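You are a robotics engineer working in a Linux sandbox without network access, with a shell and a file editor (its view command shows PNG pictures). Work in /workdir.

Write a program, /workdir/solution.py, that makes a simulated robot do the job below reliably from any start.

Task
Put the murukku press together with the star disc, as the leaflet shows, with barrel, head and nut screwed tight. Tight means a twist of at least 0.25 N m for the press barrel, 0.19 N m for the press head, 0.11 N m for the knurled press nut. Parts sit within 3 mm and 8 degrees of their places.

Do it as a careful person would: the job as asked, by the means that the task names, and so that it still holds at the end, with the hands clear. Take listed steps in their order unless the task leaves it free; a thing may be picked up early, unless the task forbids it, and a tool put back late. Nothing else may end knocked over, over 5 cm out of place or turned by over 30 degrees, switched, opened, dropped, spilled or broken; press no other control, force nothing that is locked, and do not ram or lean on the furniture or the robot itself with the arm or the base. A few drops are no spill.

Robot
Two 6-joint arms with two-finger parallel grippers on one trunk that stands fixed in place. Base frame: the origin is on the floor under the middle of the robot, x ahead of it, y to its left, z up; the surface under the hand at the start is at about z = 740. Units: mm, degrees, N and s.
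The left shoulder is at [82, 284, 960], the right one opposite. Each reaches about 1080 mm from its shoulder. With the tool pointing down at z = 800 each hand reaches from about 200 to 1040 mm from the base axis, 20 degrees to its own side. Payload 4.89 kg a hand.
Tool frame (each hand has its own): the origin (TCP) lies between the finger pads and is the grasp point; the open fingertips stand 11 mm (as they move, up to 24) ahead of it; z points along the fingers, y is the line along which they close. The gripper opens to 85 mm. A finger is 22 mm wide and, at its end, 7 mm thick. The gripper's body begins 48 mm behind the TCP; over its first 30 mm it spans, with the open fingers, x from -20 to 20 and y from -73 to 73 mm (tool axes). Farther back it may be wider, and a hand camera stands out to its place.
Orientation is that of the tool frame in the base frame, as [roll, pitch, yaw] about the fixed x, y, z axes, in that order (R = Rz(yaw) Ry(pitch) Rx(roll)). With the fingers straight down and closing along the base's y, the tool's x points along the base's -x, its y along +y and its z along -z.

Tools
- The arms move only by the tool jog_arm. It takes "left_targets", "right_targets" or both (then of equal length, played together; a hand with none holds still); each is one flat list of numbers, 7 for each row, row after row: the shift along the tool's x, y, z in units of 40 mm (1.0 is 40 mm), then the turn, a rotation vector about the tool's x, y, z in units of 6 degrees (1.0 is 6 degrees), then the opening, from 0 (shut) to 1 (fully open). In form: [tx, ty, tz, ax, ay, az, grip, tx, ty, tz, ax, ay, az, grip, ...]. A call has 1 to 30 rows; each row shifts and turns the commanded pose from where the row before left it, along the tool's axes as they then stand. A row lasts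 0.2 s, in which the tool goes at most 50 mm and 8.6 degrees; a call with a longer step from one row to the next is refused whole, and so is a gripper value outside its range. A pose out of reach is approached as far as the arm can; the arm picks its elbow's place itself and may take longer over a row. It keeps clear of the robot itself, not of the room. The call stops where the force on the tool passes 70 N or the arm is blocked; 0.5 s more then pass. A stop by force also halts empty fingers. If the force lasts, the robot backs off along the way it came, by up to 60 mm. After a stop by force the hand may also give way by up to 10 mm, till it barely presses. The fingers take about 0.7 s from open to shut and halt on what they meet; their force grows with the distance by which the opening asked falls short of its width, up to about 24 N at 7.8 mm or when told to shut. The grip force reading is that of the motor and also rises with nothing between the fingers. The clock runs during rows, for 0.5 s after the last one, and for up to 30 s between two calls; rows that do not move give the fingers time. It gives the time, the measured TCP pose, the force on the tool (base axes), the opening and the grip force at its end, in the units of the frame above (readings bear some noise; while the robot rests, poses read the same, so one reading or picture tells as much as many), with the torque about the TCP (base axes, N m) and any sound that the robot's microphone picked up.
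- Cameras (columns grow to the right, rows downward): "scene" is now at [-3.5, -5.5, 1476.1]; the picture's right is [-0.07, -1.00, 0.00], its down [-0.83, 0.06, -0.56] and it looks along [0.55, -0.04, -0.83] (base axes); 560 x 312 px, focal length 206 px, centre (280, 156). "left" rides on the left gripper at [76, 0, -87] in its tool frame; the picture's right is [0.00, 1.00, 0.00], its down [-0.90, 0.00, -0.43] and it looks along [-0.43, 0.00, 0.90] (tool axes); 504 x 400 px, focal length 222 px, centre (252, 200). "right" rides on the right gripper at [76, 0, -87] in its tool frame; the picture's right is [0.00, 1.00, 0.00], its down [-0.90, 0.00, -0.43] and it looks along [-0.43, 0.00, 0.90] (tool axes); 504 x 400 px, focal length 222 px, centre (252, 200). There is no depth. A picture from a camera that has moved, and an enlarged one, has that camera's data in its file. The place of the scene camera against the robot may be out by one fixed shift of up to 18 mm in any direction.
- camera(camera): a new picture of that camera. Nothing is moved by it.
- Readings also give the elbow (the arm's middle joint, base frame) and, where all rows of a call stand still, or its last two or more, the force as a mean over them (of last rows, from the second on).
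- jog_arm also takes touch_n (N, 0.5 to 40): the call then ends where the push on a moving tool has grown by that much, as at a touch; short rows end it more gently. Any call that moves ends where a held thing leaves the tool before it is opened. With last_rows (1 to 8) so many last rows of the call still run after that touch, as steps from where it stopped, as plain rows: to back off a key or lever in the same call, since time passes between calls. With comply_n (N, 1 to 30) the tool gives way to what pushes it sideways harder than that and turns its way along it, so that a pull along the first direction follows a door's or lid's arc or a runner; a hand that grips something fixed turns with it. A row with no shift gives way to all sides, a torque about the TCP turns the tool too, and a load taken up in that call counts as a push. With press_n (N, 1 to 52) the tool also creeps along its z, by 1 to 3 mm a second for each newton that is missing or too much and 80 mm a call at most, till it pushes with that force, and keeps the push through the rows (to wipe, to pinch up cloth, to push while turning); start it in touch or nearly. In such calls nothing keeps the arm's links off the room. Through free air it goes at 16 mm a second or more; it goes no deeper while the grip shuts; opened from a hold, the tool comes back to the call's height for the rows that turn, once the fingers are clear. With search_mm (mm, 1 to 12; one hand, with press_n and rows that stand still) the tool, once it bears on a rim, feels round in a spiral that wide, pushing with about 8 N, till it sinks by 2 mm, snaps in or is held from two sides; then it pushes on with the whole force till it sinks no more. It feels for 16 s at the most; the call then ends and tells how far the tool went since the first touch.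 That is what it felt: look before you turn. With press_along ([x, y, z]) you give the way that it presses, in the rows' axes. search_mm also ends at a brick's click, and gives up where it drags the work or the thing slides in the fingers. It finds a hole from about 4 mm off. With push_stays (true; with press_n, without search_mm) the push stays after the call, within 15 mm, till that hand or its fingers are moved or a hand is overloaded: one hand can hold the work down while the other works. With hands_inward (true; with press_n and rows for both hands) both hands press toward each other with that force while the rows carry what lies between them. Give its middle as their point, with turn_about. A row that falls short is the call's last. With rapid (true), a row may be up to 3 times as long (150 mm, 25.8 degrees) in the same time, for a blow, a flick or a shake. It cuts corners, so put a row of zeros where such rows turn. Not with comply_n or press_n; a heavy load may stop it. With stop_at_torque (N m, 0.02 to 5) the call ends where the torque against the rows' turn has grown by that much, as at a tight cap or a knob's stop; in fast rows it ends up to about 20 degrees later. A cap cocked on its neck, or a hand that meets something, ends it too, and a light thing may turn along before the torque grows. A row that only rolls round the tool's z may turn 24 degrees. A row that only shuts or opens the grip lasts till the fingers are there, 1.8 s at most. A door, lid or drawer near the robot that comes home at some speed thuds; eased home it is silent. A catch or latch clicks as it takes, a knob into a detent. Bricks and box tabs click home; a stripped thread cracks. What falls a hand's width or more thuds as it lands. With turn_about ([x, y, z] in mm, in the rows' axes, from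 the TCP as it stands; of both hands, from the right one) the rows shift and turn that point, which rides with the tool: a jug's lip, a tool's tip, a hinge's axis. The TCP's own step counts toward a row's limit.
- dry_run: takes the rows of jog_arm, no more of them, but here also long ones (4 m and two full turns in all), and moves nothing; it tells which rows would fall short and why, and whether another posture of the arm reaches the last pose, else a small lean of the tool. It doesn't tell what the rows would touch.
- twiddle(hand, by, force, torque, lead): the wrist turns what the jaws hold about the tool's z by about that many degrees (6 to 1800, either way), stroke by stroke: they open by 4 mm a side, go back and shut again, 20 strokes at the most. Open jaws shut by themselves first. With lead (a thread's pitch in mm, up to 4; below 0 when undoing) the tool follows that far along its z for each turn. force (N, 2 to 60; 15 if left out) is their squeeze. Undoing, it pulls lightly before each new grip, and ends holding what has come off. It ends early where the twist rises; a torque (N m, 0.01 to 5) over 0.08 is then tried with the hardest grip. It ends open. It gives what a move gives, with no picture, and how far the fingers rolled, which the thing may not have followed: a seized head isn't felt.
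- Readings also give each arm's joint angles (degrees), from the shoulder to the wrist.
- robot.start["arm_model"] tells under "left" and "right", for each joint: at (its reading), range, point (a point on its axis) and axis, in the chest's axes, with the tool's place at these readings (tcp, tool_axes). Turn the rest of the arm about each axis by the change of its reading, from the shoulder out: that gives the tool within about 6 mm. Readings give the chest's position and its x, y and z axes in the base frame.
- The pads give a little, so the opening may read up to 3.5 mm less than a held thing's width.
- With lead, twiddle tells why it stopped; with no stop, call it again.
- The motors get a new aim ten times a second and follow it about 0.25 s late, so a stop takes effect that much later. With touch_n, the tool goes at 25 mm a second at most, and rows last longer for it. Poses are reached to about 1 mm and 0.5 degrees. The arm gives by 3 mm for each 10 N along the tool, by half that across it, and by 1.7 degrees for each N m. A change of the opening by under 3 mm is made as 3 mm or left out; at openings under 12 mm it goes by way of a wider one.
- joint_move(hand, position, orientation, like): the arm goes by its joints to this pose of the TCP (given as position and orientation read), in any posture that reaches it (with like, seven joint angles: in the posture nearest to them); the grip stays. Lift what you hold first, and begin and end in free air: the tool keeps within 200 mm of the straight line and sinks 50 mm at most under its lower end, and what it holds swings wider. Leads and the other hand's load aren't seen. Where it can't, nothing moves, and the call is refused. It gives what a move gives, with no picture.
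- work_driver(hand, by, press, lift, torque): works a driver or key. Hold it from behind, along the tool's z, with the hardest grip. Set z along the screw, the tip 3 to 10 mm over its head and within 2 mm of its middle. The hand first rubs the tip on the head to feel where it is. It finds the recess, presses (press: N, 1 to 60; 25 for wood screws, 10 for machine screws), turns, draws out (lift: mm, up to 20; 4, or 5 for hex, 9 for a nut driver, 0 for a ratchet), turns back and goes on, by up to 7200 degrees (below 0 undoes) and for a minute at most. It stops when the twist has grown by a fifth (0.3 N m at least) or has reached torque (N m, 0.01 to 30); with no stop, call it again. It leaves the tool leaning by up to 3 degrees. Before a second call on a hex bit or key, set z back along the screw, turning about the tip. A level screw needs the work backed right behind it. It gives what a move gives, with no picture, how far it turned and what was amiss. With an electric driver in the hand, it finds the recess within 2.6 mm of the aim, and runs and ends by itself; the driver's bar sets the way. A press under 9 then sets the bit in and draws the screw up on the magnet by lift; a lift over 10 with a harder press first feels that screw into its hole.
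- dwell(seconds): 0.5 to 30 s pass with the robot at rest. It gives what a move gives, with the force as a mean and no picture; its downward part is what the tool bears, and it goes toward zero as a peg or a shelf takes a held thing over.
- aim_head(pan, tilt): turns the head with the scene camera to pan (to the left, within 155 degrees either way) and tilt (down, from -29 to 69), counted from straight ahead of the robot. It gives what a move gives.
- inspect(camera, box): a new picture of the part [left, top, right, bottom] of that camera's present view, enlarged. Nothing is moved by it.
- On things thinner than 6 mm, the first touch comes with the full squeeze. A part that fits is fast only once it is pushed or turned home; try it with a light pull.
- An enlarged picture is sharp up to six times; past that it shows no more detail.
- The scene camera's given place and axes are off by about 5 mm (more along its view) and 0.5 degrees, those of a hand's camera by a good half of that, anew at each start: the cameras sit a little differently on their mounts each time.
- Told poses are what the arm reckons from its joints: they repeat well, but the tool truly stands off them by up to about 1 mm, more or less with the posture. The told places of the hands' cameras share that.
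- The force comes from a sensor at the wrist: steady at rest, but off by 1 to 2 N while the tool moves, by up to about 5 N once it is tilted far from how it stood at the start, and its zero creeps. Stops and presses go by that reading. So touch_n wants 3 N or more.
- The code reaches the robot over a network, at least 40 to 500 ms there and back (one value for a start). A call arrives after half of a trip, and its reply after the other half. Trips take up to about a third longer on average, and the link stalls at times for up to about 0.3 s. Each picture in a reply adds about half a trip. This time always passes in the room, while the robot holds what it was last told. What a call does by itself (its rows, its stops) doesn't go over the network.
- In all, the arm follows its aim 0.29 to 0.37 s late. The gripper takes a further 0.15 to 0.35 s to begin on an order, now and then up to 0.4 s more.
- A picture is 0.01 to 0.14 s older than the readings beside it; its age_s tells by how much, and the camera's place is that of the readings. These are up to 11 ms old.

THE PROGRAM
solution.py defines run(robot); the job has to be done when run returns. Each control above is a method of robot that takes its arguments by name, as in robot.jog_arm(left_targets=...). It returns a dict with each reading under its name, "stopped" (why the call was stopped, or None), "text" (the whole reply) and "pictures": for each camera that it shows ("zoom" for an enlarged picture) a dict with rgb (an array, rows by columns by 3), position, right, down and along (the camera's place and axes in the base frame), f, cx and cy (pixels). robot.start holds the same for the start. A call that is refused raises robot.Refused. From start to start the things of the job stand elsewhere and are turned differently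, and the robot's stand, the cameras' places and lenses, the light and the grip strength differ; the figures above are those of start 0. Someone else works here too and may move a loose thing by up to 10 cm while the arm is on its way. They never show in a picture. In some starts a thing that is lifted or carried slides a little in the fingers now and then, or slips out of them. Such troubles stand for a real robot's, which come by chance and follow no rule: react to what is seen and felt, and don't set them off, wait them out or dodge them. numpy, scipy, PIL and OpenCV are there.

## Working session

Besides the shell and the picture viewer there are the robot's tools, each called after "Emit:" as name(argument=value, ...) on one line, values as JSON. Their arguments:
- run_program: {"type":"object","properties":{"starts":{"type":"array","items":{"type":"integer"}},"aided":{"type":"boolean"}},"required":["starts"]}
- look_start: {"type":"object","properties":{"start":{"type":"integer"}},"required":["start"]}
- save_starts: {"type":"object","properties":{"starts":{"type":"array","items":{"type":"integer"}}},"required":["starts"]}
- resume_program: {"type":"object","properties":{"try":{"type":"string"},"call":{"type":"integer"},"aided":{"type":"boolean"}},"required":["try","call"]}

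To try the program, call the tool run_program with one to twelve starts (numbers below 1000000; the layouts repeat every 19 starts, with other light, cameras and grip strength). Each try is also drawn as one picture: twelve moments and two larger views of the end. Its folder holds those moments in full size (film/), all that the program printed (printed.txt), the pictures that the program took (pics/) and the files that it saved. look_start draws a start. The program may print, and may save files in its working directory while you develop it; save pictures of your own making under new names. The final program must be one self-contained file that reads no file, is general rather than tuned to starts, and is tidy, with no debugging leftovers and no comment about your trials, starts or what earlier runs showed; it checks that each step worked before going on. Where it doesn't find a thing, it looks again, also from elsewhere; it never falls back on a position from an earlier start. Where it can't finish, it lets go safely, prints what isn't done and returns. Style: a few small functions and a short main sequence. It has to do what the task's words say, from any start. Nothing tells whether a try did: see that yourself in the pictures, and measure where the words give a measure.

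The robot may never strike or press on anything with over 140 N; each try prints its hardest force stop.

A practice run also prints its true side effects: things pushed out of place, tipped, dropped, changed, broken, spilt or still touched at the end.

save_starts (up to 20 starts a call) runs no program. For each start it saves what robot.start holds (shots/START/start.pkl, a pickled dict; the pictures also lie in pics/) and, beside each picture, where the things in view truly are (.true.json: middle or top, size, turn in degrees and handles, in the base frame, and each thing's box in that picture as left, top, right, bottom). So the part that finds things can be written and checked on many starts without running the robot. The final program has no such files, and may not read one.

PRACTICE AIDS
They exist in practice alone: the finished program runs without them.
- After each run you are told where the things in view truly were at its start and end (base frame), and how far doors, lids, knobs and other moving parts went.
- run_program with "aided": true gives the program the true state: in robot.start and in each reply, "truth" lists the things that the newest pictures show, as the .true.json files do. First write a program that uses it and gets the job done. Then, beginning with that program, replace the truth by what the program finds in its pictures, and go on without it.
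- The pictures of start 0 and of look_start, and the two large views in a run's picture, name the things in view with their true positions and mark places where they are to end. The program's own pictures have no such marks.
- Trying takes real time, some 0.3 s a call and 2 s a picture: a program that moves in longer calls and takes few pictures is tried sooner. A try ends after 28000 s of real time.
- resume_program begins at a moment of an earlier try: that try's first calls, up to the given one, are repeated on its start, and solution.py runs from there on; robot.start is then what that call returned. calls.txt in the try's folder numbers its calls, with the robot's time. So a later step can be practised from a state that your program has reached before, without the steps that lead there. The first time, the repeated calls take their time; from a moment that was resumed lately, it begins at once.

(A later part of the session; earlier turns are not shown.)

View /workdir/runs/002_start1/pics/000_scene.png

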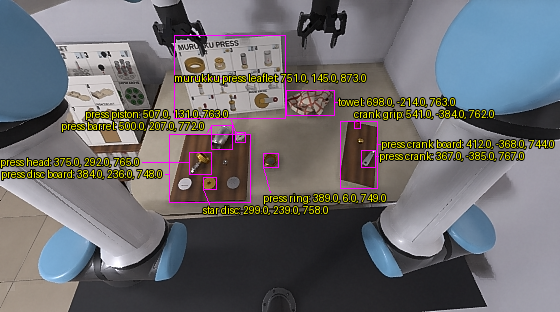

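```bash
cd /workdir; cat > tab.py <<'E'
import json,pickle
T={}
for s in range(19):
    d={}
    for c in ['scene','left','right']:
        for t in json.load(open(f'shots/{s}/pics/000_{c}.true.json'))['things']:
            d[t['name']]=t
    T[s]=d
names=sorted({n for d in T.values() for n in d})
for n in names:
    print(n)
    for s in T:
        t=T[s].get(n)
        if t: print('  ',s,t['centre'],t.get('size'),t.get('yaw'),t.get('tilt'),t.get('foot_top_z'))
for s in range(19):
    st=pickle.load(open(f'shots/{s}/start.pkl','rb'))
    print(s,st['left_position'],st['right_position'],st['chest position'],st['head pan, tilt'],st['pictures']['scene']['position'],st['pictures']['scene']['f'],st['pictures']['left']['f'],st['pictures']['right']['f'])
E
python3 tab.py
```

```text
crank grip
   0 [309.0, -326.0, 754.0] [18.0, 17.0, 28.0] -150.0 0 [740.0, 768.0]
   1 [541.0, -384.0, 762.0] [18.0, 17.0, 28.0] -49.0 0 [748.0, 776.0]
   2 [529.0, -321.0, 762.0] [18.0, 17.0, 28.0] -76.0 0 [748.0, 776.0]
   3 [435.0, -480.0, 754.0] [18.0, 17.0, 28.0] 106.0 0 [740.0, 768.0]
   4 [599.0, -299.0, 762.0] [18.0, 17.0, 28.0] -172.0 0 [748.0, 776.0]
   5 [698.0, -296.0, 762.0] [18.0, 17.0, 28.0] 166.0 0 [748.0, 776.0]
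   6 [287.0, -292.0, 762.0] [18.0, 17.0, 28.0] 13.0 0 [748.0, 776.0]
   7 [410.0, -283.0, 762.0] [18.0, 17.0, 28.0] 105.0 0 [748.0, 776.0]
   9 [595.0, -509.0, 754.0] [18.0, 17.0, 28.0] -82.0 0 [740.0, 768.0]
   10 [636.0, -339.0, 754.0] [18.0, 17.0, 28.0] -153.0 0 [740.0, 768.0]
   11 [506.0, -335.0, 762.0] [18.0, 17.0, 28.0] -106.0 0 [748.0, 776.0]
   12 [636.0, -318.0, 754.0] [18.0, 17.0, 28.0] -178.0 0 [740.0, 768.0]
   13 [649.0, -410.0, 762.0] [18.0, 17.0, 28.0] -148.0 0 [748.0, 776.0]
   14 [763.0, -275.0, 762.0] [18.0, 17.0, 28.0] 89.0 0 [748.0, 776.0]
   15 [487.0, -322.0, 762.0] [18.0, 17.0, 28.0] 148.0 0 [748.0, 776.0]
   16 [326.0, -315.0, 762.0] [18.0, 17.0, 28.0] 149.0 0 [748.0, 776.0]
   17 [454.0, -427.0, 754.0] [18.0, 17.0, 28.0] 2.0 0 [740.0, 768.0]
   18 [565.0, -281.0, 762.0] [18.0, 17.0, 28.0] -127.0 0 [748.0, 776.0]
knurled press nut
   0 [595.0, -342.0, 757.0] [22.0, 22.0, 18.0] 47.0 0 [748.0, 766.0]
   1 [455.0, -377.0, 757.0] [22.0, 22.0, 18.0] 95.0 0 [748.0, 766.0]
   2 [625.0, -342.0, 757.0] [22.0, 22.0, 18.0] 163.0 0 [748.0, 766.0]
   3 [468.0, -353.0, 757.0] [22.0, 22.0, 18.0] -82.0 0 [748.0, 766.0]
   4 [327.0, -305.0, 757.0] [22.0, 22.0, 18.0] -71.0 0 [748.0, 766.0]
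   5 [489.0, -333.0, 757.0] [22.0, 22.0, 18.0] 35.0 0 [748.0, 766.0]
   6 [497.0, -281.0, 757.0] [22.0, 22.0, 18.0] 83.0 0 [748.0, 766.0]
   7 [342.0, -279.0, 757.0] [22.0, 22.0, 18.0] -144.0 0 [748.0, 766.0]
   8 [490.0, -315.0, 757.0] [22.0, 22.0, 18.0] -71.0 0 [748.0, 766.0]
   9 [528.0, -526.0, 749.0] [22.0, 22.0, 18.0] 37.0 0 [740.0, 758.0]
   10 [399.0, -275.0, 757.0] [22.0, 22.0, 18.0] 97.0 0 [748.0, 766.0]
   11 [673.0, -378.0, 757.0] [22.0, 22.0, 18.0] 126.0 0 [748.0, 766.0]
   12 [426.0, -321.0, 757.0] [22.0, 22.0, 18.0] 127.0 0 [748.0, 766.0]
   14 [502.0, -297.0, 749.0] [22.0, 22.0, 18.0] -111.0 0 [740.0, 758.0]
   15 [688.0, -282.0, 757.0] [22.0, 22.0, 18.0] 51.0 0 [748.0, 766.0]
   16 [553.0, -252.0, 757.0] [22.0, 22.0, 18.0] -3.0 0 [748.0, 766.0]
   17 [567.0, -297.0, 757.0] [22.0, 22.0, 18.0] 142.0 0 [748.0, 766.0]
   18 [524.0, -273.0, 757.0] [22.0, 22.0, 18.0] 141.0 0 [748.0, 766.0]
murukku press leaflet
   0 [789.0, 207.0, 873.0] [420.0, 193.0, 265.0] -95.0 0 [740.0, 1005.0]
   1 [751.0, 145.0, 873.0] [420.0, 193.0, 265.0] -86.0 0 [740.0, 1005.0]
   2 [968.0, 188.0, 873.0] [420.0, 193.0, 265.0] -90.0 0 [740.0, 1005.0]
   3 [731.0, 146.0, 873.0] [420.0, 193.0, 265.0] -98.0 0 [740.0, 1005.0]
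   4 [758.0, 232.0, 873.0] [420.0, 193.0, 265.0] -93.0 0 [740.0, 1005.0]
   5 [854.0, 223.0, 873.0] [420.0, 193.0, 265.0] -86.0 0 [740.0, 1005.0]
   6 [745.0, 170.0, 873.0] [420.0, 193.0, 265.0] -87.0 0 [740.0, 1005.0]
   7 [754.0, 163.0, 873.0] [420.0, 193.0, 265.0] -91.0 0 [740.0, 1005.0]
   8 [762.0, 199.0, 873.0] [420.0, 193.0, 265.0] -93.0 0 [740.0, 1005.0]
   9 [771.0, 41.0, 873.0] [420.0, 193.0, 265.0] -95.0 0 [740.0, 1005.0]
   10 [782.0, 201.0, 873.0] [420.0, 193.0, 265.0] -90.0 0 [740.0, 1005.0]
   11 [827.0, 218.0, 873.0] [420.0, 193.0, 265.0] -93.0 0 [740.0, 1005.0]
   12 [783.0, 205.0, 873.0] [420.0, 193.0, 265.0] -92.0 0 [740.0, 1005.0]
   13 [834.0, 129.0, 873.0] [420.0, 193.0, 265.0] -86.0 0 [740.0, 1005.0]
   14 [1001.0, 195.0, 873.0] [420.0, 193.0, 265.0] -82.0 0 [740.0, 1005.0]
   16 [747.0, 214.0, 873.0] [420.0, 193.0, 265.0] -90.0 0 [740.0, 1005.0]
   17 [841.0, 197.0, 873.0] [420.0, 193.0, 265.0] -89.0 0 [740.0, 1005.0]
   18 [756.0, 207.0, 873.0] [420.0, 193.0, 265.0] -91.0 0 [740.0, 1005.0]
press barrel
   0 [604.0, 335.0, 772.0] [48.0, 48.0, 90.0] -165.0 90 [748.0, 796.0]
   1 [500.0, 207.0, 772.0] [48.0, 48.0, 90.0] -111.0 90 [743.0, 800.0]
   2 [769.0, 300.0, 772.0] [48.0, 48.0, 90.0] -34.0 90 [748.0, 796.0]
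   3 [522.0, 244.0, 772.0] [48.0, 48.0, 90.0] 136.0 90 [739.0, 805.0]
   4 [547.0, 311.0, 772.0] [48.0, 48.0, 90.0] 42.0 90 [748.0, 796.0]
   5 [641.0, 296.0, 772.0] [48.0, 48.0, 90.0] -77.0 90 [748.0, 796.0]
   6 [541.0, 261.0, 772.0] [48.0, 48.0, 90.0] -95.0 90 [748.0, 796.0]
   7 [563.0, 208.0, 772.0] [48.0, 48.0, 90.0] -108.0 90 [738.0, 805.0]
   8 [576.0, 335.0, 772.0] [48.0, 48.0, 90.0] 129.0 90 [743.0, 800.0]
   9 [495.0, 112.0, 772.0] [48.0, 48.0, 90.0] 130.0 90 [748.0, 796.0]
   10 [600.0, 260.0, 772.0] [48.0, 48.0, 90.0] -166.0 90 [748.0, 796.0]
   11 [616.0, 346.0, 772.0] [48.0, 48.0, 90.0] -42.0 90 [748.0, 796.0]
   12 [543.0, 253.0, 772.0] [48.0, 48.0, 90.0] -70.0 90 [748.0, 796.0]
   13 [669.0, 172.0, 772.0] [48.0, 48.0, 90.0] 174.0 90 [743.0, 801.0]
   14 [801.0, 329.0, 772.0] [48.0, 48.0, 90.0] 151.0 90 [748.0, 796.0]
   15 [702.0, 236.0, 772.0] [48.0, 48.0, 90.0] -87.0 90 [748.0, 796.0]
   16 [574.0, 282.0, 772.0] [48.0, 48.0, 90.0] 84.0 89 [743.0, 800.0]
   17 [601.0, 250.0, 772.0] [48.0, 48.0, 90.0] 40.0 90 [748.0, 796.0]
   18 [452.0, 293.0, 772.0] [48.0, 48.0, 90.0] -24.0 90 [748.0, 796.0]
press crank
   0 [353.0, -382.0, 759.0] [70.0, 22.0, 38.0] 23.0 0 [740.0, 778.0]
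   1 [367.0, -385.0, 767.0] [70.0, 22.0, 38.0] -43.0 0 [748.0, 786.0]
   2 [712.0, -311.0, 767.0] [70.0, 22.0, 38.0] 124.0 0 [748.0, 786.0]
   3 [373.0, -492.0, 759.0] [70.0, 22.0, 38.0] 26.0 0 [740.0, 778.0]
   4 [402.0, -248.0, 767.0] [70.0, 22.0, 38.0] 60.0 0 [748.0, 786.0]
   5 [568.0, -276.0, 767.0] [70.0, 22.0, 38.0] -38.0 0 [748.0, 786.0]
   6 [499.0, -443.0, 759.0] [70.0, 22.0, 38.0] 110.0 0 [740.0, 778.0]
   7 [483.0, -454.0, 759.0] [70.0, 22.0, 38.0] 16.0 0 [740.0, 778.0]
   8 [371.0, -410.0, 759.0] [70.0, 22.0, 38.0] -74.0 0 [740.0, 778.0]
   9 [265.0, -374.0, 764.0] [70.0, 22.0, 38.0] -125.0 11 [739.0, 789.0]
   10 [513.0, -333.0, 767.0] [70.0, 22.0, 38.0] -84.0 0 [748.0, 786.0]
   11 [468.0, -228.0, 766.0] [70.0, 22.0, 38.0] -124.0 13 [739.0, 792.0]
   12 [328.0, -341.0, 767.0] [70.0, 22.0, 38.0] 173.0 0 [748.0, 786.0]
   13 [533.0, -350.0, 767.0] [70.0, 22.0, 38.0] -120.0 0 [748.0, 786.0]
   14 [661.0, -266.0, 767.0] [70.0, 22.0, 38.0] 116.0 0 [748.0, 786.0]
   15 [594.0, -311.0, 767.0] [70.0, 22.0, 38.0] -23.0 0 [748.0, 786.0]
   16 [492.0, -379.0, 764.0] [70.0, 22.0, 38.0] 69.0 10 [740.0, 789.0]
   17 [366.0, -432.0, 759.0] [70.0, 22.0, 38.0] 5.0 0 [740.0, 778.0]
   18 [433.0, -314.0, 767.0] [70.0, 22.0, 38.0] -39.0 0 [748.0, 786.0]
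press crank board
   0 [484.0, -299.0, 744.0] [130.0, 300.0, 8.0] -93.0 0 [740.0, 748.0]
   1 [412.0, -368.0, 744.0] [130.0, 300.0, 8.0] -109.0 0 [740.0, 748.0]
   2 [673.0, -319.0, 744.0] [130.0, 300.0, 8.0] -106.0 0 [740.0, 748.0]
   3 [409.0, -369.0, 744.0] [130.0, 300.0, 8.0] -95.0 0 [740.0, 748.0]
   4 [459.0, -294.0, 744.0] [130.0, 300.0, 8.0] -80.0 0 [740.0, 748.0]
   5 [574.0, -288.0, 744.0] [130.0, 300.0, 8.0] -98.0 0 [740.0, 748.0]
   6 [435.0, -284.0, 744.0] [130.0, 300.0, 8.0] -75.0 0 [740.0, 748.0]
   7 [446.0, -325.0, 744.0] [130.0, 300.0, 8.0] -93.0 0 [740.0, 748.0]
   8 [463.0, -321.0, 744.0] [130.0, 300.0, 8.0] -108.0 0 [740.0, 748.0]
   9 [433.0, -392.0, 744.0] [130.0, 300.0, 8.0] -85.0 0 [740.0, 748.0]
   10 [457.0, -293.0, 744.0] [130.0, 300.0, 8.0] -70.0 0 [740.0, 748.0]
   11 [532.0, -307.0, 744.0] [130.0, 300.0, 8.0] -95.0 0 [740.0, 748.0]
   12 [468.0, -291.0, 744.0] [130.0, 300.0, 8.0] -91.0 0 [740.0, 748.0]
   13 [510.0, -364.0, 744.0] [130.0, 300.0, 8.0] -92.0 0 [740.0, 748.0]
   14 [702.0, -247.0, 744.0] [130.0, 300.0, 8.0] -105.0 0 [740.0, 748.0]
   15 [597.0, -323.0, 744.0] [130.0, 300.0, 8.0] -101.0 0 [740.0, 748.0]
   16 [430.0, -289.0, 744.0] [130.0, 300.0, 8.0] -98.0 0 [740.0, 748.0]
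   17 [519.0, -282.0, 744.0] [130.0, 300.0, 8.0] -94.0 0 [740.0, 748.0]
   18 [454.0, -329.0, 744.0] [130.0, 300.0, 8.0] -93.0 0 [740.0, 748.0]
press disc board
   0 [480.0, 285.0, 748.0] [280.0, 300.0, 17.0] -90.0 0 [740.0, 757.0]
   1 [384.0, 236.0, 748.0] [280.0, 300.0, 17.0] -92.0 0 [740.0, 757.0]
   2 [675.0, 291.0, 748.0] [280.0, 300.0, 17.0] -91.0 0 [740.0, 757.0]
   3 [430.0, 185.0, 748.0] [280.0, 300.0, 17.0] -90.0 0 [740.0, 757.0]
   4 [459.0, 295.0, 748.0] [280.0, 300.0, 17.0] -85.0 0 [740.0, 757.0]
   5 [562.0, 290.0, 748.0] [280.0, 300.0, 17.0] -88.0 0 [740.0, 757.0]
   6 [443.0, 236.0, 748.0] [280.0, 300.0, 17.0] -88.0 0 [740.0, 757.0]
   7 [430.0, 235.0, 748.0] [280.0, 300.0, 17.0] -90.0 0 [740.0, 757.0]
   8 [446.0, 286.0, 748.0] [280.0, 300.0, 17.0] -87.0 0 [740.0, 757.0]
   9 [412.0, 136.0, 748.0] [280.0, 300.0, 17.0] -94.0 0 [740.0, 757.0]
   10 [480.0, 285.0, 748.0] [280.0, 300.0, 17.0] -90.0 0 [740.0, 757.0]
   11 [518.0, 287.0, 748.0] [280.0, 300.0, 17.0] -88.0 0 [740.0, 757.0]
   12 [470.0, 248.0, 748.0] [280.0, 300.0, 17.0] -86.0 0 [740.0, 757.0]
   13 [530.0, 185.0, 748.0] [280.0, 300.0, 17.0] -90.0 0 [740.0, 757.0]
   14 [680.0, 285.0, 748.0] [280.0, 300.0, 17.0] -90.0 0 [740.0, 757.0]
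   15 [623.0, 239.0, 748.0] [280.0, 300.0, 17.0] -89.0 0 [740.0, 757.0]
   16 [430.0, 285.0, 748.0] [280.0, 300.0, 17.0] -90.0 0 [740.0, 757.0]
   17 [530.0, 235.0, 748.0] [280.0, 300.0, 17.0] -90.0 0 [740.0, 757.0]
   18 [430.0, 285.0, 748.0] [280.0, 300.0, 17.0] -90.0 0 [740.0, 757.0]
press head
   0 [485.0, 361.0, 765.0] [57.0, 57.0, 90.0] -136.0 109 [723.0, 807.0]
   1 [375.0, 292.0, 765.0] [57.0, 57.0, 90.0] 113.0 109 [720.0, 810.0]
   2 [687.0, 341.0, 765.0] [57.0, 57.0, 90.0] -41.0 109 [723.0, 807.0]
   3 [243.0, 66.0, 761.0] [57.0, 57.0, 90.0] 99.0 103 [719.0, 803.0]
   4 [463.0, 364.0, 765.0] [57.0, 57.0, 90.0] 59.0 109 [723.0, 807.0]
   5 [674.0, 373.0, 765.0] [57.0, 57.0, 90.0] -65.0 109 [723.0, 807.0]
   6 [441.0, 251.0, 765.0] [57.0, 57.0, 90.0] -110.0 109 [723.0, 807.0]
   7 [476.0, 340.0, 765.0] [57.0, 57.0, 90.0] 93.0 109 [714.0, 816.0]
   8 [469.0, 364.0, 765.0] [57.0, 57.0, 90.0] 116.0 109 [717.0, 814.0]
   9 [411.0, 220.0, 765.0] [57.0, 57.0, 90.0] 161.0 109 [723.0, 807.0]
   10 [504.0, 347.0, 765.0] [57.0, 57.0, 90.0] -36.0 109 [723.0, 807.0]
   11 [520.0, 310.0, 765.0] [57.0, 57.0, 90.0] 97.0 109 [723.0, 807.0]
   12 [464.0, 333.0, 793.0] [57.0, 57.0, 90.0] 94.0 0 [748.0, 838.0]
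   13 [351.0, 154.0, 761.0] [57.0, 57.0, 90.0] -176.0 115 [712.0, 811.0]
   14 [661.0, 339.0, 765.0] [57.0, 57.0, 90.0] 104.0 109 [723.0, 807.0]
   15 [682.0, 318.0, 765.0] [57.0, 57.0, 90.0] -54.0 109 [723.0, 807.0]
   16 [516.0, 361.0, 765.0] [57.0, 57.0, 90.0] 24.0 109 [718.0, 813.0]
   17 [588.0, 349.0, 765.0] [57.0, 57.0, 90.0] 24.0 109 [723.0, 807.0]
   18 [496.0, 371.0, 765.0] [57.0, 57.0, 90.0] -71.0 109 [723.0, 807.0]
press piston
   0 [522.0, 185.0, 763.0] [41.0, 41.0, 30.0] -77.0 0 [748.0, 778.0]
   1 [507.0, 131.0, 763.0] [41.0, 41.0, 30.0] 26.0 0 [748.0, 778.0]
   2 [832.0, 175.0, 761.0] [41.0, 41.0, 30.0] 91.0 20 [739.0, 782.0]
   3 [428.0, 32.0, 760.0] [41.0, 41.0, 30.0] 134.0 16 [737.0, 782.0]
   4 [443.0, 198.0, 763.0] [41.0, 41.0, 30.0] -169.0 0 [748.0, 778.0]
   5 [620.0, 226.0, 763.0] [41.0, 41.0, 30.0] 92.0 0 [748.0, 778.0]
   6 [519.0, 162.0, 763.0] [41.0, 41.0, 30.0] -67.0 0 [748.0, 778.0]
   7 [452.0, 82.0, 760.0] [41.0, 41.0, 30.0] 3.0 17 [739.0, 780.0]
   8 [517.0, 190.0, 763.0] [41.0, 41.0, 30.0] 0.0 0 [748.0, 778.0]
   9 [555.0, 273.0, 761.0] [41.0, 41.0, 30.0] 131.0 24 [736.0, 787.0]
   10 [604.0, 185.0, 763.0] [41.0, 41.0, 30.0] 110.0 0 [748.0, 778.0]
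   11 [631.0, 142.0, 761.0] [41.0, 41.0, 30.0] -135.0 22 [736.0, 786.0]
   12 [621.0, 124.0, 763.0] [41.0, 41.0, 30.0] -17.0 0 [748.0, 778.0]
   13 [660.0, 292.0, 763.0] [41.0, 41.0, 30.0] -9.0 0 [748.0, 778.0]
   14 [731.0, 159.0, 763.0] [41.0, 41.0, 30.0] 123.0 0 [748.0, 778.0]
   15 [682.0, 131.0, 763.0] [41.0, 41.0, 30.0] 161.0 0 [748.0, 778.0]
   16 [457.0, 139.0, 762.0] [41.0, 41.0, 30.0] 167.0 25 [738.0, 785.0]
   17 [678.0, 166.0, 763.0] [41.0, 41.0, 30.0] 142.0 0 [748.0, 778.0]
   18 [459.0, 135.0, 760.0] [41.0, 41.0, 30.0] 74.0 19 [738.0, 783.0]
press ring
   0 [532.0, -63.0, 749.0] [57.0, 57.0, 18.0] -107.0 0 [740.0, 758.0]
   1 [389.0, 6.0, 749.0] [57.0, 57.0, 18.0] -58.0 0 [740.0, 758.0]
   2 [678.0, 42.0, 749.0] [57.0, 57.0, 18.0] -92.0 0 [740.0, 758.0]
   3 [479.0, -92.0, 749.0] [57.0, 57.0, 18.0] 150.0 0 [740.0, 758.0]
   4 [507.0, 4.0, 749.0] [57.0, 57.0, 18.0] -122.0 0 [740.0, 758.0]
   5 [566.0, -28.0, 749.0] [57.0, 57.0, 18.0] -78.0 0 [740.0, 758.0]
   6 [463.0, -30.0, 749.0] [57.0, 57.0, 18.0] -88.0 0 [740.0, 758.0]
   7 [485.0, -46.0, 749.0] [57.0, 57.0, 18.0] 12.0 0 [740.0, 758.0]
   8 [514.0, -28.0, 749.0] [57.0, 57.0, 18.0] -117.0 0 [740.0, 758.0]
   9 [397.0, -209.0, 749.0] [57.0, 57.0, 18.0] -29.0 0 [740.0, 758.0]
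   10 [517.0, -47.0, 749.0] [57.0, 57.0, 18.0] 132.0 0 [740.0, 758.0]
   11 [586.0, -10.0, 749.0] [57.0, 57.0, 18.0] 24.0 0 [740.0, 758.0]
   12 [453.0, -60.0, 749.0] [57.0, 57.0, 18.0] 29.0 0 [740.0, 758.0]
   13 [604.0, -110.0, 749.0] [57.0, 57.0, 18.0] -99.0 0 [740.0, 758.0]
   14 [628.0, -52.0, 749.0] [57.0, 57.0, 18.0] 51.0 0 [740.0, 758.0]
   15 [658.0, -21.0, 749.0] [57.0, 57.0, 18.0] 148.0 0 [740.0, 758.0]
   16 [418.0, 50.0, 749.0] [57.0, 57.0, 18.0] -80.0 0 [740.0, 758.0]
   17 [580.0, -106.0, 749.0] [57.0, 57.0, 18.0] 43.0 0 [740.0, 758.0]
   18 [418.0, -41.0, 749.0] [57.0, 57.0, 18.0] 106.0 0 [740.0, 758.0]
press washer
   0 [485.0, 235.0, 757.0] [18.0, 17.0, 2.0] 90.0 0 [756.0, 758.0]
   2 [679.0, 241.0, 757.0] [18.0, 17.0, 2.0] 89.0 0 [756.0, 758.0]
   3 [435.0, 135.0, 757.0] [18.0, 17.0, 2.0] 90.0 0 [756.0, 758.0]
   4 [468.0, 245.0, 757.0] [18.0, 17.0, 2.0] 95.0 0 [756.0, 758.0]
   5 [569.0, 240.0, 757.0] [18.0, 17.0, 2.0] 92.0 0 [756.0, 758.0]
   6 [450.0, 186.0, 757.0] [18.0, 17.0, 2.0] 92.0 0 [756.0, 758.0]
   8 [454.0, 236.0, 757.0] [18.0, 17.0, 2.0] 93.0 0 [756.0, 758.0]
   10 [485.0, 235.0, 757.0] [18.0, 17.0, 2.0] 90.0 0 [756.0, 758.0]
   11 [524.0, 237.0, 757.0] [18.0, 17.0, 2.0] 92.0 0 [756.0, 758.0]
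   13 [535.0, 135.0, 757.0] [18.0, 17.0, 2.0] 90.0 0 [756.0, 758.0]
   14 [685.0, 235.0, 757.0] [18.0, 17.0, 2.0] 90.0 0 [756.0, 758.0]
   15 [629.0, 189.0, 757.0] [18.0, 17.0, 2.0] 91.0 0 [756.0, 758.0]
   17 [535.0, 185.0, 757.0] [18.0, 17.0, 2.0] 90.0 0 [756.0, 758.0]
   18 [435.0, 235.0, 757.0] [18.0, 17.0, 2.0] 90.0 0 [756.0, 758.0]
ribbon disc
   0 [395.0, 375.0, 758.0] [47.0, 47.0, 2.0] 90.0 0 [757.0, 759.0]
   2 [593.0, 383.0, 758.0] [47.0, 47.0, 2.0] 89.0 0 [757.0, 759.0]
   3 [345.0, 275.0, 758.0] [47.0, 47.0, 2.0] 90.0 0 [757.0, 759.0]
   4 [367.0, 377.0, 758.0] [47.0, 47.0, 2.0] 95.0 0 [757.0, 759.0]
   5 [474.0, 377.0, 758.0] [47.0, 47.0, 2.0] 92.0 0 [757.0, 759.0]
   6 [355.0, 322.0, 758.0] [47.0, 47.0, 2.0] 92.0 0 [757.0, 759.0]
   7 [345.0, 325.0, 758.0] [47.0, 47.0, 2.0] 90.0 0 [757.0, 759.0]
   8 [357.0, 372.0, 758.0] [47.0, 47.0, 2.0] 93.0 0 [757.0, 759.0]
   9 [333.0, 232.0, 758.0] [47.0, 47.0, 2.0] 86.0 0 [757.0, 759.0]
   10 [395.0, 375.0, 758.0] [47.0, 47.0, 2.0] 90.0 0 [757.0, 759.0]
   11 [430.0, 375.0, 758.0] [47.0, 47.0, 2.0] 92.0 0 [757.0, 759.0]
   12 [379.0, 332.0, 758.0] [47.0, 47.0, 2.0] 94.0 0 [757.0, 759.0]
   13 [445.0, 275.0, 758.0] [47.0, 47.0, 2.0] 90.0 0 [757.0, 759.0]
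   14 [595.0, 375.0, 758.0] [47.0, 47.0, 2.0] 90.0 0 [757.0, 759.0]
   15 [536.0, 327.0, 758.0] [47.0, 47.0, 2.0] 91.0 0 [757.0, 759.0]
   16 [345.0, 375.0, 758.0] [47.0, 47.0, 2.0] 90.0 0 [757.0, 759.0]
   17 [445.0, 325.0, 758.0] [47.0, 47.0, 2.0] 90.0 0 [757.0, 759.0]
   18 [345.0, 375.0, 758.0] [47.0, 47.0, 2.0] 90.0 0 [757.0, 759.0]
sieve disc
   0 [395.0, 195.0, 758.0] [47.0, 47.0, 2.0] 90.0 0 [757.0, 759.0]
   2 [588.0, 203.0, 758.0] [47.0, 47.0, 2.0] 89.0 0 [757.0, 759.0]
   3 [345.0, 95.0, 758.0] [47.0, 47.0, 2.0] 90.0 0 [757.0, 759.0]
   4 [382.0, 198.0, 758.0] [47.0, 47.0, 2.0] 95.0 0 [757.0, 759.0]
   5 [480.0, 197.0, 758.0] [47.0, 47.0, 2.0] 92.0 0 [757.0, 759.0]
   6 [362.0, 142.0, 758.0] [47.0, 47.0, 2.0] 92.0 0 [757.0, 759.0]
   7 [345.0, 145.0, 758.0] [47.0, 47.0, 2.0] 90.0 0 [757.0, 759.0]
   8 [366.0, 192.0, 758.0] [47.0, 47.0, 2.0] 93.0 0 [757.0, 759.0]
   10 [395.0, 195.0, 758.0] [47.0, 47.0, 2.0] 90.0 0 [757.0, 759.0]
   11 [435.0, 195.0, 758.0] [47.0, 47.0, 2.0] 92.0 0 [757.0, 759.0]
   13 [445.0, 95.0, 758.0] [47.0, 47.0, 2.0] 90.0 0 [757.0, 759.0]
   14 [595.0, 195.0, 758.0] [47.0, 47.0, 2.0] 90.0 0 [757.0, 759.0]
   15 [540.0, 147.0, 758.0] [47.0, 47.0, 2.0] 91.0 0 [757.0, 759.0]
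   17 [445.0, 145.0, 758.0] [47.0, 47.0, 2.0] 90.0 0 [757.0, 759.0]
   18 [345.0, 195.0, 758.0] [47.0, 47.0, 2.0] 90.0 0 [757.0, 759.0]
star disc
   0 [395.0, 285.0, 758.0] [47.0, 47.0, 2.0] 90.0 0 [757.0, 759.0]
   1 [299.0, 239.0, 758.0] [47.0, 47.0, 2.0] 88.0 0 [757.0, 759.0]
   2 [590.0, 293.0, 758.0] [47.0, 47.0, 2.0] 89.0 0 [757.0, 759.0]
   3 [345.0, 185.0, 758.0] [47.0, 47.0, 2.0] 90.0 0 [757.0, 759.0]
   4 [374.0, 288.0, 758.0] [47.0, 47.0, 2.0] 95.0 0 [757.0, 759.0]
   5 [477.0, 287.0, 758.0] [47.0, 47.0, 2.0] 92.0 0 [757.0, 759.0]
   6 [358.0, 232.0, 758.0] [47.0, 47.0, 2.0] 92.0 0 [757.0, 759.0]
   7 [345.0, 235.0, 758.0] [47.0, 47.0, 2.0] 90.0 0 [757.0, 759.0]
   8 [362.0, 282.0, 758.0] [47.0, 47.0, 2.0] 93.0 0 [757.0, 759.0]
   9 [327.0, 142.0, 758.0] [47.0, 47.0, 2.0] 86.0 0 [757.0, 759.0]
   10 [395.0, 285.0, 758.0] [47.0, 47.0, 2.0] 90.0 0 [757.0, 759.0]
   11 [433.0, 285.0, 758.0] [47.0, 47.0, 2.0] 92.0 0 [757.0, 759.0]
   12 [385.0, 242.0, 758.0] [47.0, 47.0, 2.0] 94.0 0 [757.0, 759.0]
   13 [445.0, 185.0, 758.0] [47.0, 47.0, 2.0] 90.0 0 [757.0, 759.0]
   14 [595.0, 285.0, 758.0] [47.0, 47.0, 2.0] 90.0 0 [757.0, 759.0]
   15 [538.0, 237.0, 758.0] [47.0, 47.0, 2.0] 91.0 0 [757.0, 759.0]
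   16 [345.0, 285.0, 758.0] [47.0, 47.0, 2.0] 90.0 0 [757.0, 759.0]
   17 [445.0, 235.0, 758.0] [47.0, 47.0, 2.0] 90.0 0 [757.0, 759.0]
   18 [345.0, 285.0, 758.0] [47.0, 47.0, 2.0] 90.0 0 [757.0, 759.0]
towel
   0 [748.0, -164.0, 763.0] None None None None
   1 [698.0, -214.0, 763.0] None None None None
   2 [948.0, -164.0, 763.0] None None None None
   3 [698.0, -264.0, 763.0] None None None None
   4 [748.0, -164.0, 763.0] None None None None
   5 [848.0, -164.0, 763.0] None None None None
   6 [698.0, -214.0, 763.0] None None None None
   7 [698.0, -214.0, 763.0] None None None None
   8 [748.0, -164.0, 763.0] None None None None
   9 [698.0, -314.0, 763.0] None None None None
   10 [748.0, -164.0, 763.0] None None None None
   11 [798.0, -164.0, 763.0] None None None None
   12 [748.0, -214.0, 763.0] None None None None
   13 [798.0, -264.0, 763.0] None None None None
   15 [898.0, -214.0, 763.0] None None None None
   16 [698.0, -164.0, 763.0] None None None None
   17 [798.0, -214.0, 763.0] None None None None
   18 [698.0, -164.0, 763.0] None None None None
0 [603.1, 371.6, 1020.3] [652.6, -225.1, 1024.8] [-0.0, 0.0, 960.2] [-3.8, 56.3] [  -3.5   -5.5 1476.1] 205.9 222.1 222.1
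1 [647.2, 260.2, 1053.1] [637.0, -174.5, 1072.9] [-0.0, 0.1, 960.0] [-3.4, 59.9] [  -8.6   -4.5 1471. ] 202.9 222.1 222.1
2 [661.5, 445.7, 990.3] [687.5, -213.1, 992.2] [0.1, 0.0, 960.0] [-2.5, 47.4] [   7.8   -4.2 1489.9] 250.8 222.1 222.1
3 [609.4, 281.8, 1042.4] [526.8, -317.8, 1032.7] [-0.2, 0.0, 960.1] [-12.7, 64.0] [ -16.4  -15.7 1465.7] 206.5 222.1 222.1
4 [622.7, 445.3, 980.7] [551.5, -100.4, 1015.5] [0.1, 0.2, 959.8] [0.6, 55.9] [-2.7000e+00  9.0000e-01  1.4767e+03] 222.4 222.1 222.1
5 [664.4, 395.4, 1055.4] [649.5, -264.7, 1043.2] [-0.1, -0.0, 960.0] [-0.4, 51.4] [ 3.1000e+00 -6.0000e-01  1.4834e+03] 247.8 222.1 222.1
6 [505.2, 240.9, 1086.2] [523.1, -200.8, 1071.6] [0.0, 0.0, 960.0] [-3.0, 58.6] [  -6.6   -4.1 1472.8] 241.7 222.1 222.1
7 [657.1, 295.3, 1037.9] [650.0, -196.5, 1012.0] [-0.0, -0.1, 960.0] [-6.1, 58.4] [  -6.6   -8.6 1473.1] 214.2 222.1 222.1
8 [614.2, 311.3, 996.4] [638.3, -127.1, 995.7] [0.0, 0.1, 960.1] [-1.8, 57.6] [  -5.1   -2.6 1474.3] 187.9 222.1 222.1
9 [666.3, 190.3, 1040.3] [576.0, -312.5, 1025.9] [-0.2, -0.0, 960.1] [-7.7, 57.9] [  -6.3  -10.8 1473.7] 189.9 222.1 222.1
10 [527.9, 316.5, 1081.0] [653.8, -259.7, 1016.7] [0.1, 0.0, 959.9] [8.3, 56.1] [  -3.9   12.  1476.4] 230.8 222.1 222.1
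11 [710.4, 341.7, 1008.2] [644.1, -167.4, 1005.2] [0.0, 0.0, 959.9] [-3.7, 52.9] [ 1.1000e+00 -5.7000e+00  1.4812e+03] 187.0 222.1 222.1
12 [709.7, 362.9, 1011.5] [611.6, -160.0, 1010.2] [-0.2, -0.1, 960.0] [0.4, 57.3] [-4.8000e+00  5.0000e-01  1.4746e+03] 255.2 222.1 222.1
13 [534.1, 170.0, 1088.5] [692.8, -344.4, 1056.9] [-0.0, 0.1, 960.0] [-6.2, 57.6] [  -5.6   -8.7 1474.3] 203.6 222.1 222.1
14 [626.8, 362.4, 983.4] [582.9, -208.6, 1078.0] [-0.0, -0.1, 960.0] [6.6, 47.9] [   6.7   10.7 1489. ] 187.3 222.1 222.1
15 [548.2, 329.2, 1045.3] [598.8, -158.3, 992.7] [-0.0, 0.1, 959.9] [2.1, 51.0] [   3.5    3.2 1484. ] 227.1 222.1 222.1
16 [685.0, 376.1, 991.9] [531.7, -176.2, 989.3] [0.1, 0.2, 960.1] [-2.7, 58.3] [  -6.3   -3.8 1473.2] 254.1 222.1 222.1
17 [523.3, 200.6, 985.1] [658.7, -253.8, 1051.8] [-0.0, 0.0, 960.1] [-1.3, 55.5] [  -2.2   -1.9 1477.3] 206.3 222.1 222.1
18 [505.1, 243.2, 1087.3] [605.9, -194.9, 1022.0] [-0.0, -0.1, 960.0] [-3.3, 59.0] [  -7.3   -4.6 1472.2] 187.4 222.1 222.1
```

```bash
cd /workdir; cat > solution.py <<'E'
import numpy as np
def run(robot):
    r=robot.inspect(camera='scene',box=[160,40,280,130])
    print(r['text'])
    robot.inspect(camera='scene',box=[165,48,220,90])
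    robot.inspect(camera='scene',box=[215,48,270,90])
    robot.inspect(camera='scene',box=[165,85,220,127])
    robot.inspect(camera='scene',box=[215,85,270,127])
    robot.inspect(camera='scene',box=[150,120,245,200])
    robot.inspect(camera='scene',box=[310,120,400,200])
    r=robot.inspect(camera='left',box=[200,20,300,110])
    print({k:v for k,v in r['pictures']['zoom'].items() if k!='rgb'}, r['pictures']['zoom']['rgb'].shape)
    robot.inspect(camera='left',box=[90,40,180,120])
    print([m for m in dir(robot) if not m.startswith('_')])
E
```

```text
(no output)
```

Emit:
run_program(starts=[0], aided=true)

```text
start 0: the program ran to its end; ended at 2 s after 9 calls; force stops 0; side effects: none; picture: runs/003_start0/film.png
truly, at the start (base frame, mm): press ring middle [532.0, -63.0, 749.0], turned -107.0 degrees; star disc middle [395.0, 285.0, 758.0], turned 90.0 degrees; press piston middle [522.0, 185.0, 763.0], turned -77.0 degrees; press crank middle [353.0, -382.0, 759.0], turned 23.0 degrees; press washer middle [485.0, 235.0, 757.0], turned 90.0 degrees; crank grip middle [309.0, -326.0, 754.0], turned -150.0 degrees; press barrel middle [604.0, 335.0, 772.0], turned -165.0 degrees; press head middle [485.0, 361.0, 765.0], turned -136.0 degrees; knurled press nut middle [595.0, -342.0, 757.0], turned 47.0 degrees; towel middle [748.0, -164.0, 763.0], its own corners [[807.0, -182.0, 741.0], [778.0, -259.0, 741.0], [778.0, -248.0, 750.0], [782.0, -48.0, 741.0]], 23% lying open; murukku press leaflet middle [789.0, 207.0, 873.0], turned -95.0 degrees; press disc board middle [480.0, 285.0, 748.0], turned -90.0 degrees; ribbon disc middle [395.0, 375.0, 758.0], turned 90.0 degrees; press crank board middle [484.0, -299.0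, 744.0], turned -93.0 degrees; sieve disc middle [395.0, 195.0, 758.0], turned 90.0 degrees
truly, at the end (base frame, mm): press ring middle [532.0, -63.0, 749.0], turned -107.0 degrees; star disc middle [395.0, 285.0, 758.0], turned 90.0 degrees; press piston middle [522.0, 185.0, 763.0], turned -77.0 degrees; press crank middle [353.0, -382.0, 759.0], turned 23.0 degrees; press washer middle [485.0, 235.0, 757.0], turned 90.0 degrees; crank grip middle [309.0, -326.0, 754.0], turned -150.0 degrees; press barrel middle [604.0, 335.0, 772.0], turned -165.0 degrees; press head middle [485.0, 361.0, 765.0], turned -136.0 degrees; knurled press nut middle [595.0, -342.0, 757.0], turned 47.0 degrees; towel middle [748.0, -164.0, 763.0], its own corners [[807.0, -182.0, 741.0], [778.0, -259.0, 741.0], [778.0, -248.0, 750.0], [782.0, -48.0, 741.0]], 23% lying open; murukku press leaflet middle [789.0, 207.0, 873.0], turned -95.0 degrees; press disc board middle [480.0, 285.0, 748.0], turned -90.0 degrees; ribbon disc middle [395.0, 375.0, 758.0], turned 90.0 degrees; press crank board middle [484.0, -299.0, 744.0], turned -93.0 degrees; sieve disc middle [395.0, 195.0, 758.0], turned 90.0 degrees
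3.47 times; it has an f, cx and cy of its own
{'position': array([ 526.8,  372.7, 1107.8]), 'right': array([4.e-04, 1.e+00, 3.e-04]), 'down': array([ 9.025e-01, -5.000e-04,  4.306e-01]), 'along': array([ 4.306e-01,  1.000e-04, -9.025e-01]), 'f': 987.1, 'cx': 260.9, 'cy': 800.0, 'age_s': 0.019} (400, 504, 3)
['Refused', 'start']
```

```bash
cd /workdir; ls runs/003_start0 runs/003_start0/*; cat runs/003_start0/printed.txt | head -40; cat runs/003_start0/calls.txt
```

```text
runs/003_start0/calls.txt
runs/003_start0/film.png
runs/003_start0/printed.txt
runs/003_start0/solution.py

runs/003_start0:
calls.txt
film
film.png
pics
printed.txt
solution.py

runs/003_start0/film:
00_0s.png
01_0s.png
02_0s.png
03_0s.png
04_0s.png
05_0s.png
06_2s.png
07_2s.png
08_2s.png
09_2s.png
10_2s.png
11_2s.png

runs/003_start0/pics:
000_left.json
000_left.png
000_right.json
000_right.png
000_scene.json
000_scene.png
001_zoom.json
001_zoom.png
002_zoom.json
002_zoom.png
003_zoom.json
003_zoom.png
004_zoom.json
004_zoom.png
005_zoom.json
005_zoom.png
006_zoom.json
006_zoom.png
007_zoom.json
007_zoom.png
008_zoom.json
008_zoom.png
009_zoom.json
009_zoom.png
3.47 times; it has an f, cx and cy of its own
{'position': array([ 526.8,  372.7, 1107.8]), 'right': array([4.e-04, 1.e+00, 3.e-04]), 'down': array([ 9.025e-01, -5.000e-04,  4.306e-01]), 'along': array([ 4.306e-01,  1.000e-04, -9.025e-01]), 'f': 987.1, 'cx': 260.9, 'cy': 800.0, 'age_s': 0.019} (400, 504, 3)
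['Refused', 'start']
1 0.1 s inspect
2 0.3 s inspect
3 0.5 s inspect
4 0.8 s inspect
5 1.0 s inspect
6 1.2 s inspect
7 1.4 s inspect
8 1.6 s inspect
9 1.9 s inspect
```

```bash
cd /workdir; cat > mont.py <<'E'
import sys
from PIL import Image
def mont(out,files,cols,scale=1):
    ims=[Image.open(f).convert('RGB') for f in files]
    ims=[i.resize((int(i.width*scale),int(i.height*scale)),Image.LANCZOS) for i in ims]
    w=max(i.width for i in ims);h=max(i.height for i in ims)
    rows=(len(ims)+cols-1)//cols
    M=Image.new('RGB',(w*cols,h*rows))
    for k,i in enumerate(ims): M.paste(i,((k%cols)*w,(k//cols)*h))
    M.save(out)
if __name__=='__main__':
    mont(sys.argv[1],sys.argv[4:],int(sys.argv[2]),float(sys.argv[3]))
E
P=runs/003_start0/pics; python3 mont.py /tmp/a.png 2 1.5 $P/002_zoom.png $P/003_zoom.png $P/004_zoom.png $P/005_zoom.png; python3 mont.py /tmp/b.png 2 1.5 $P/006_zoom.png $P/007_zoom.png $P/008_zoom.png $P/009_zoom.png
```

```text
(no output)
```

View /tmp/a.png

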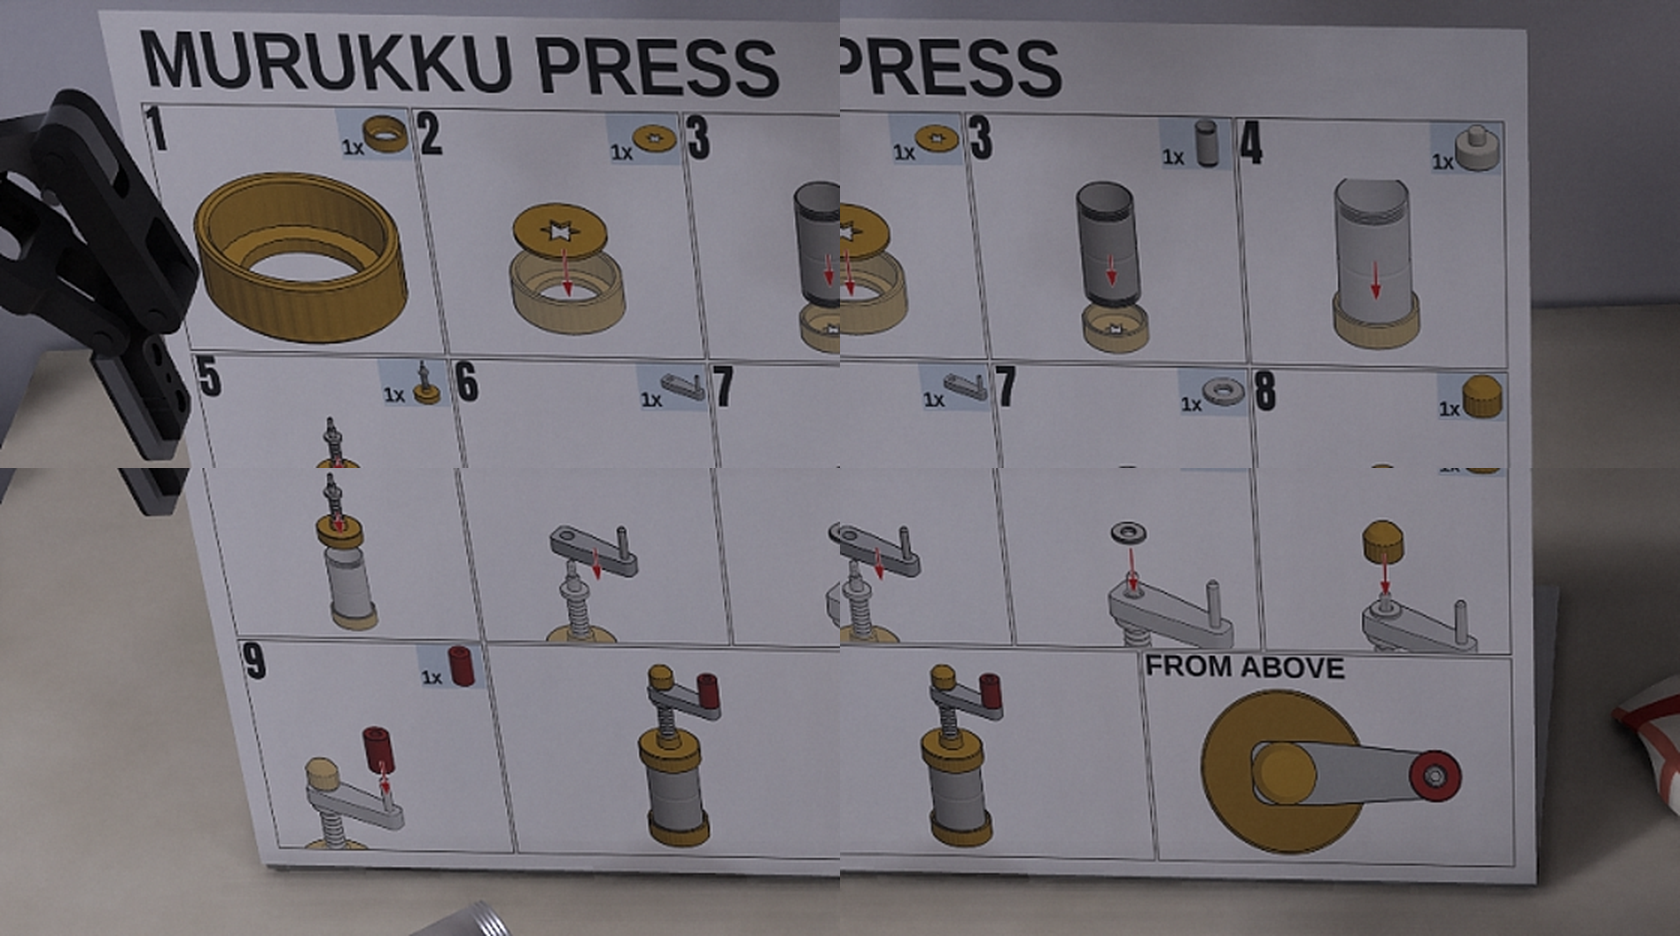

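View /tmp/b.png

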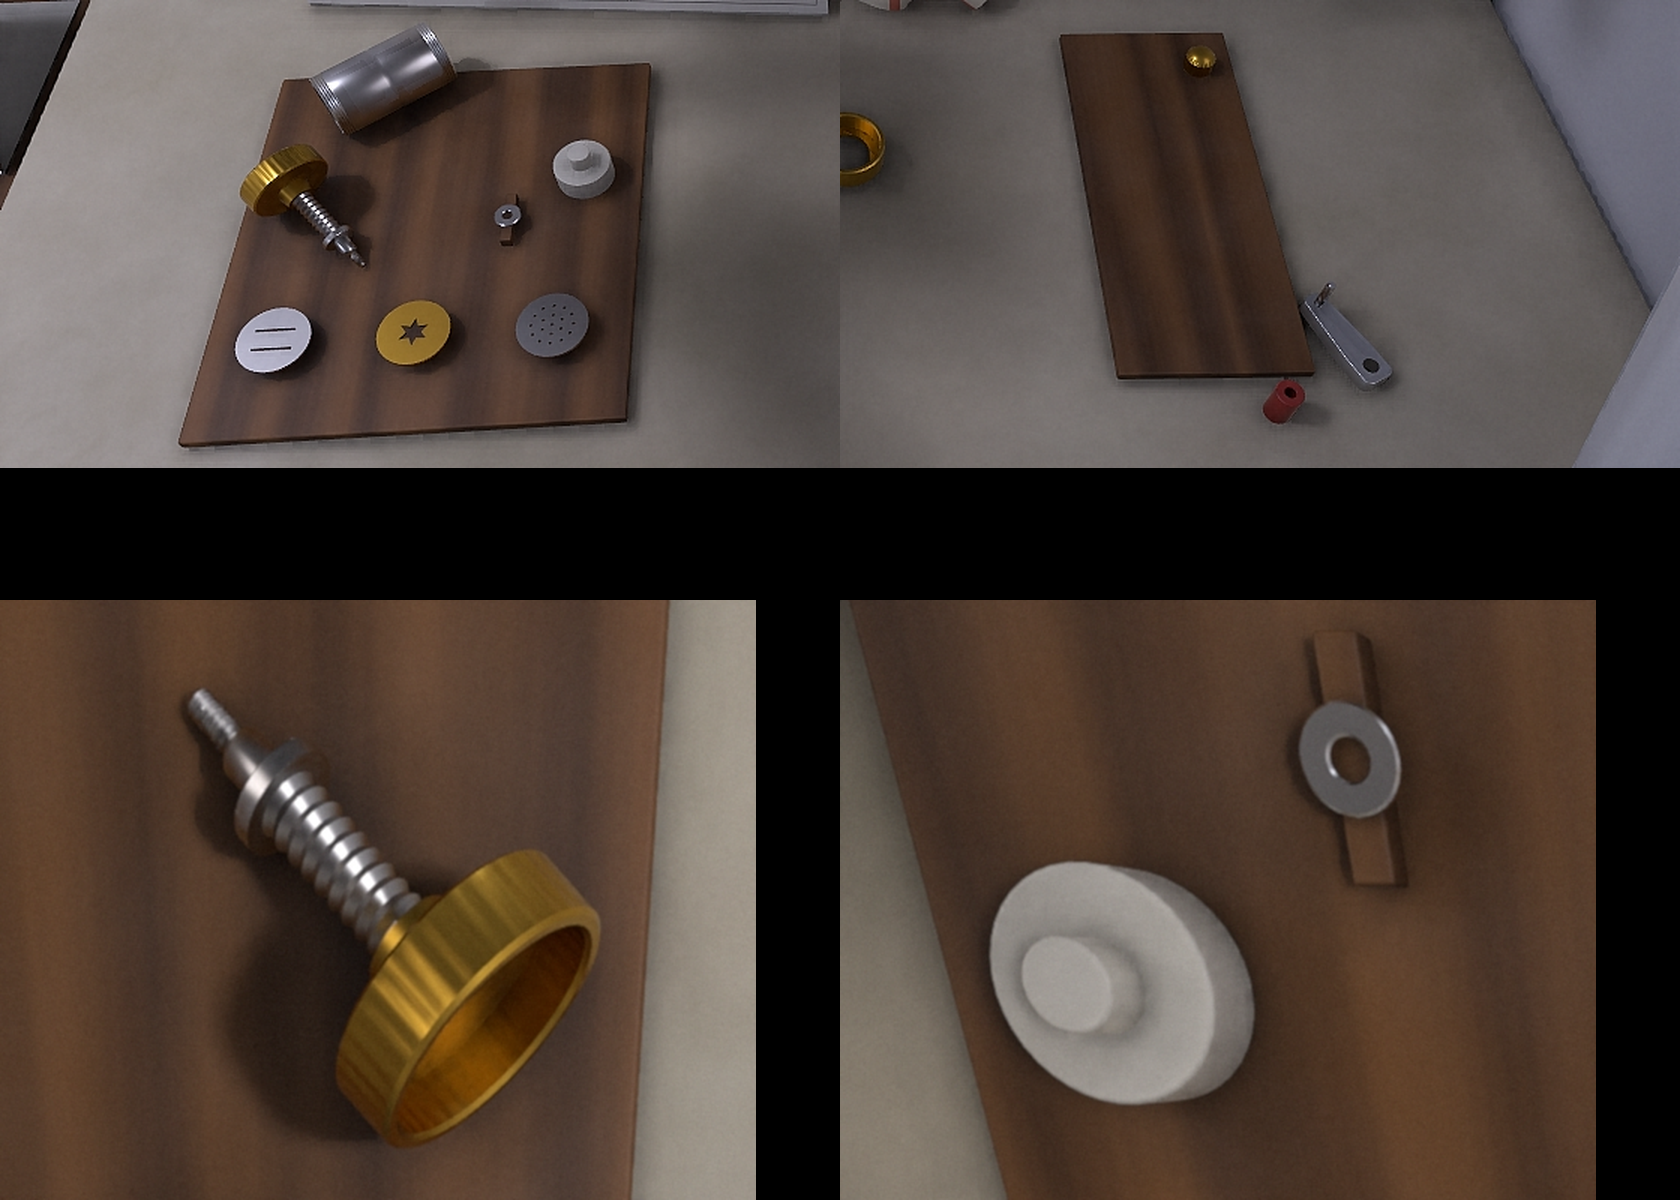

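```bash
cd /workdir; python3 - <<'E'
import pickle
from PIL import Image
M=Image.new('RGB',(400*4,220*5))
for s in range(19):
    st=pickle.load(open(f'shots/{s}/start.pkl','rb'))
    im=Image.fromarray(st['pictures']['scene']['rgb']).crop((80,30,480,250))
    M.paste(im,((s%4)*400,(s//4)*220))
M.save('/tmp/a.png')
E
```

```text
(no output)
```

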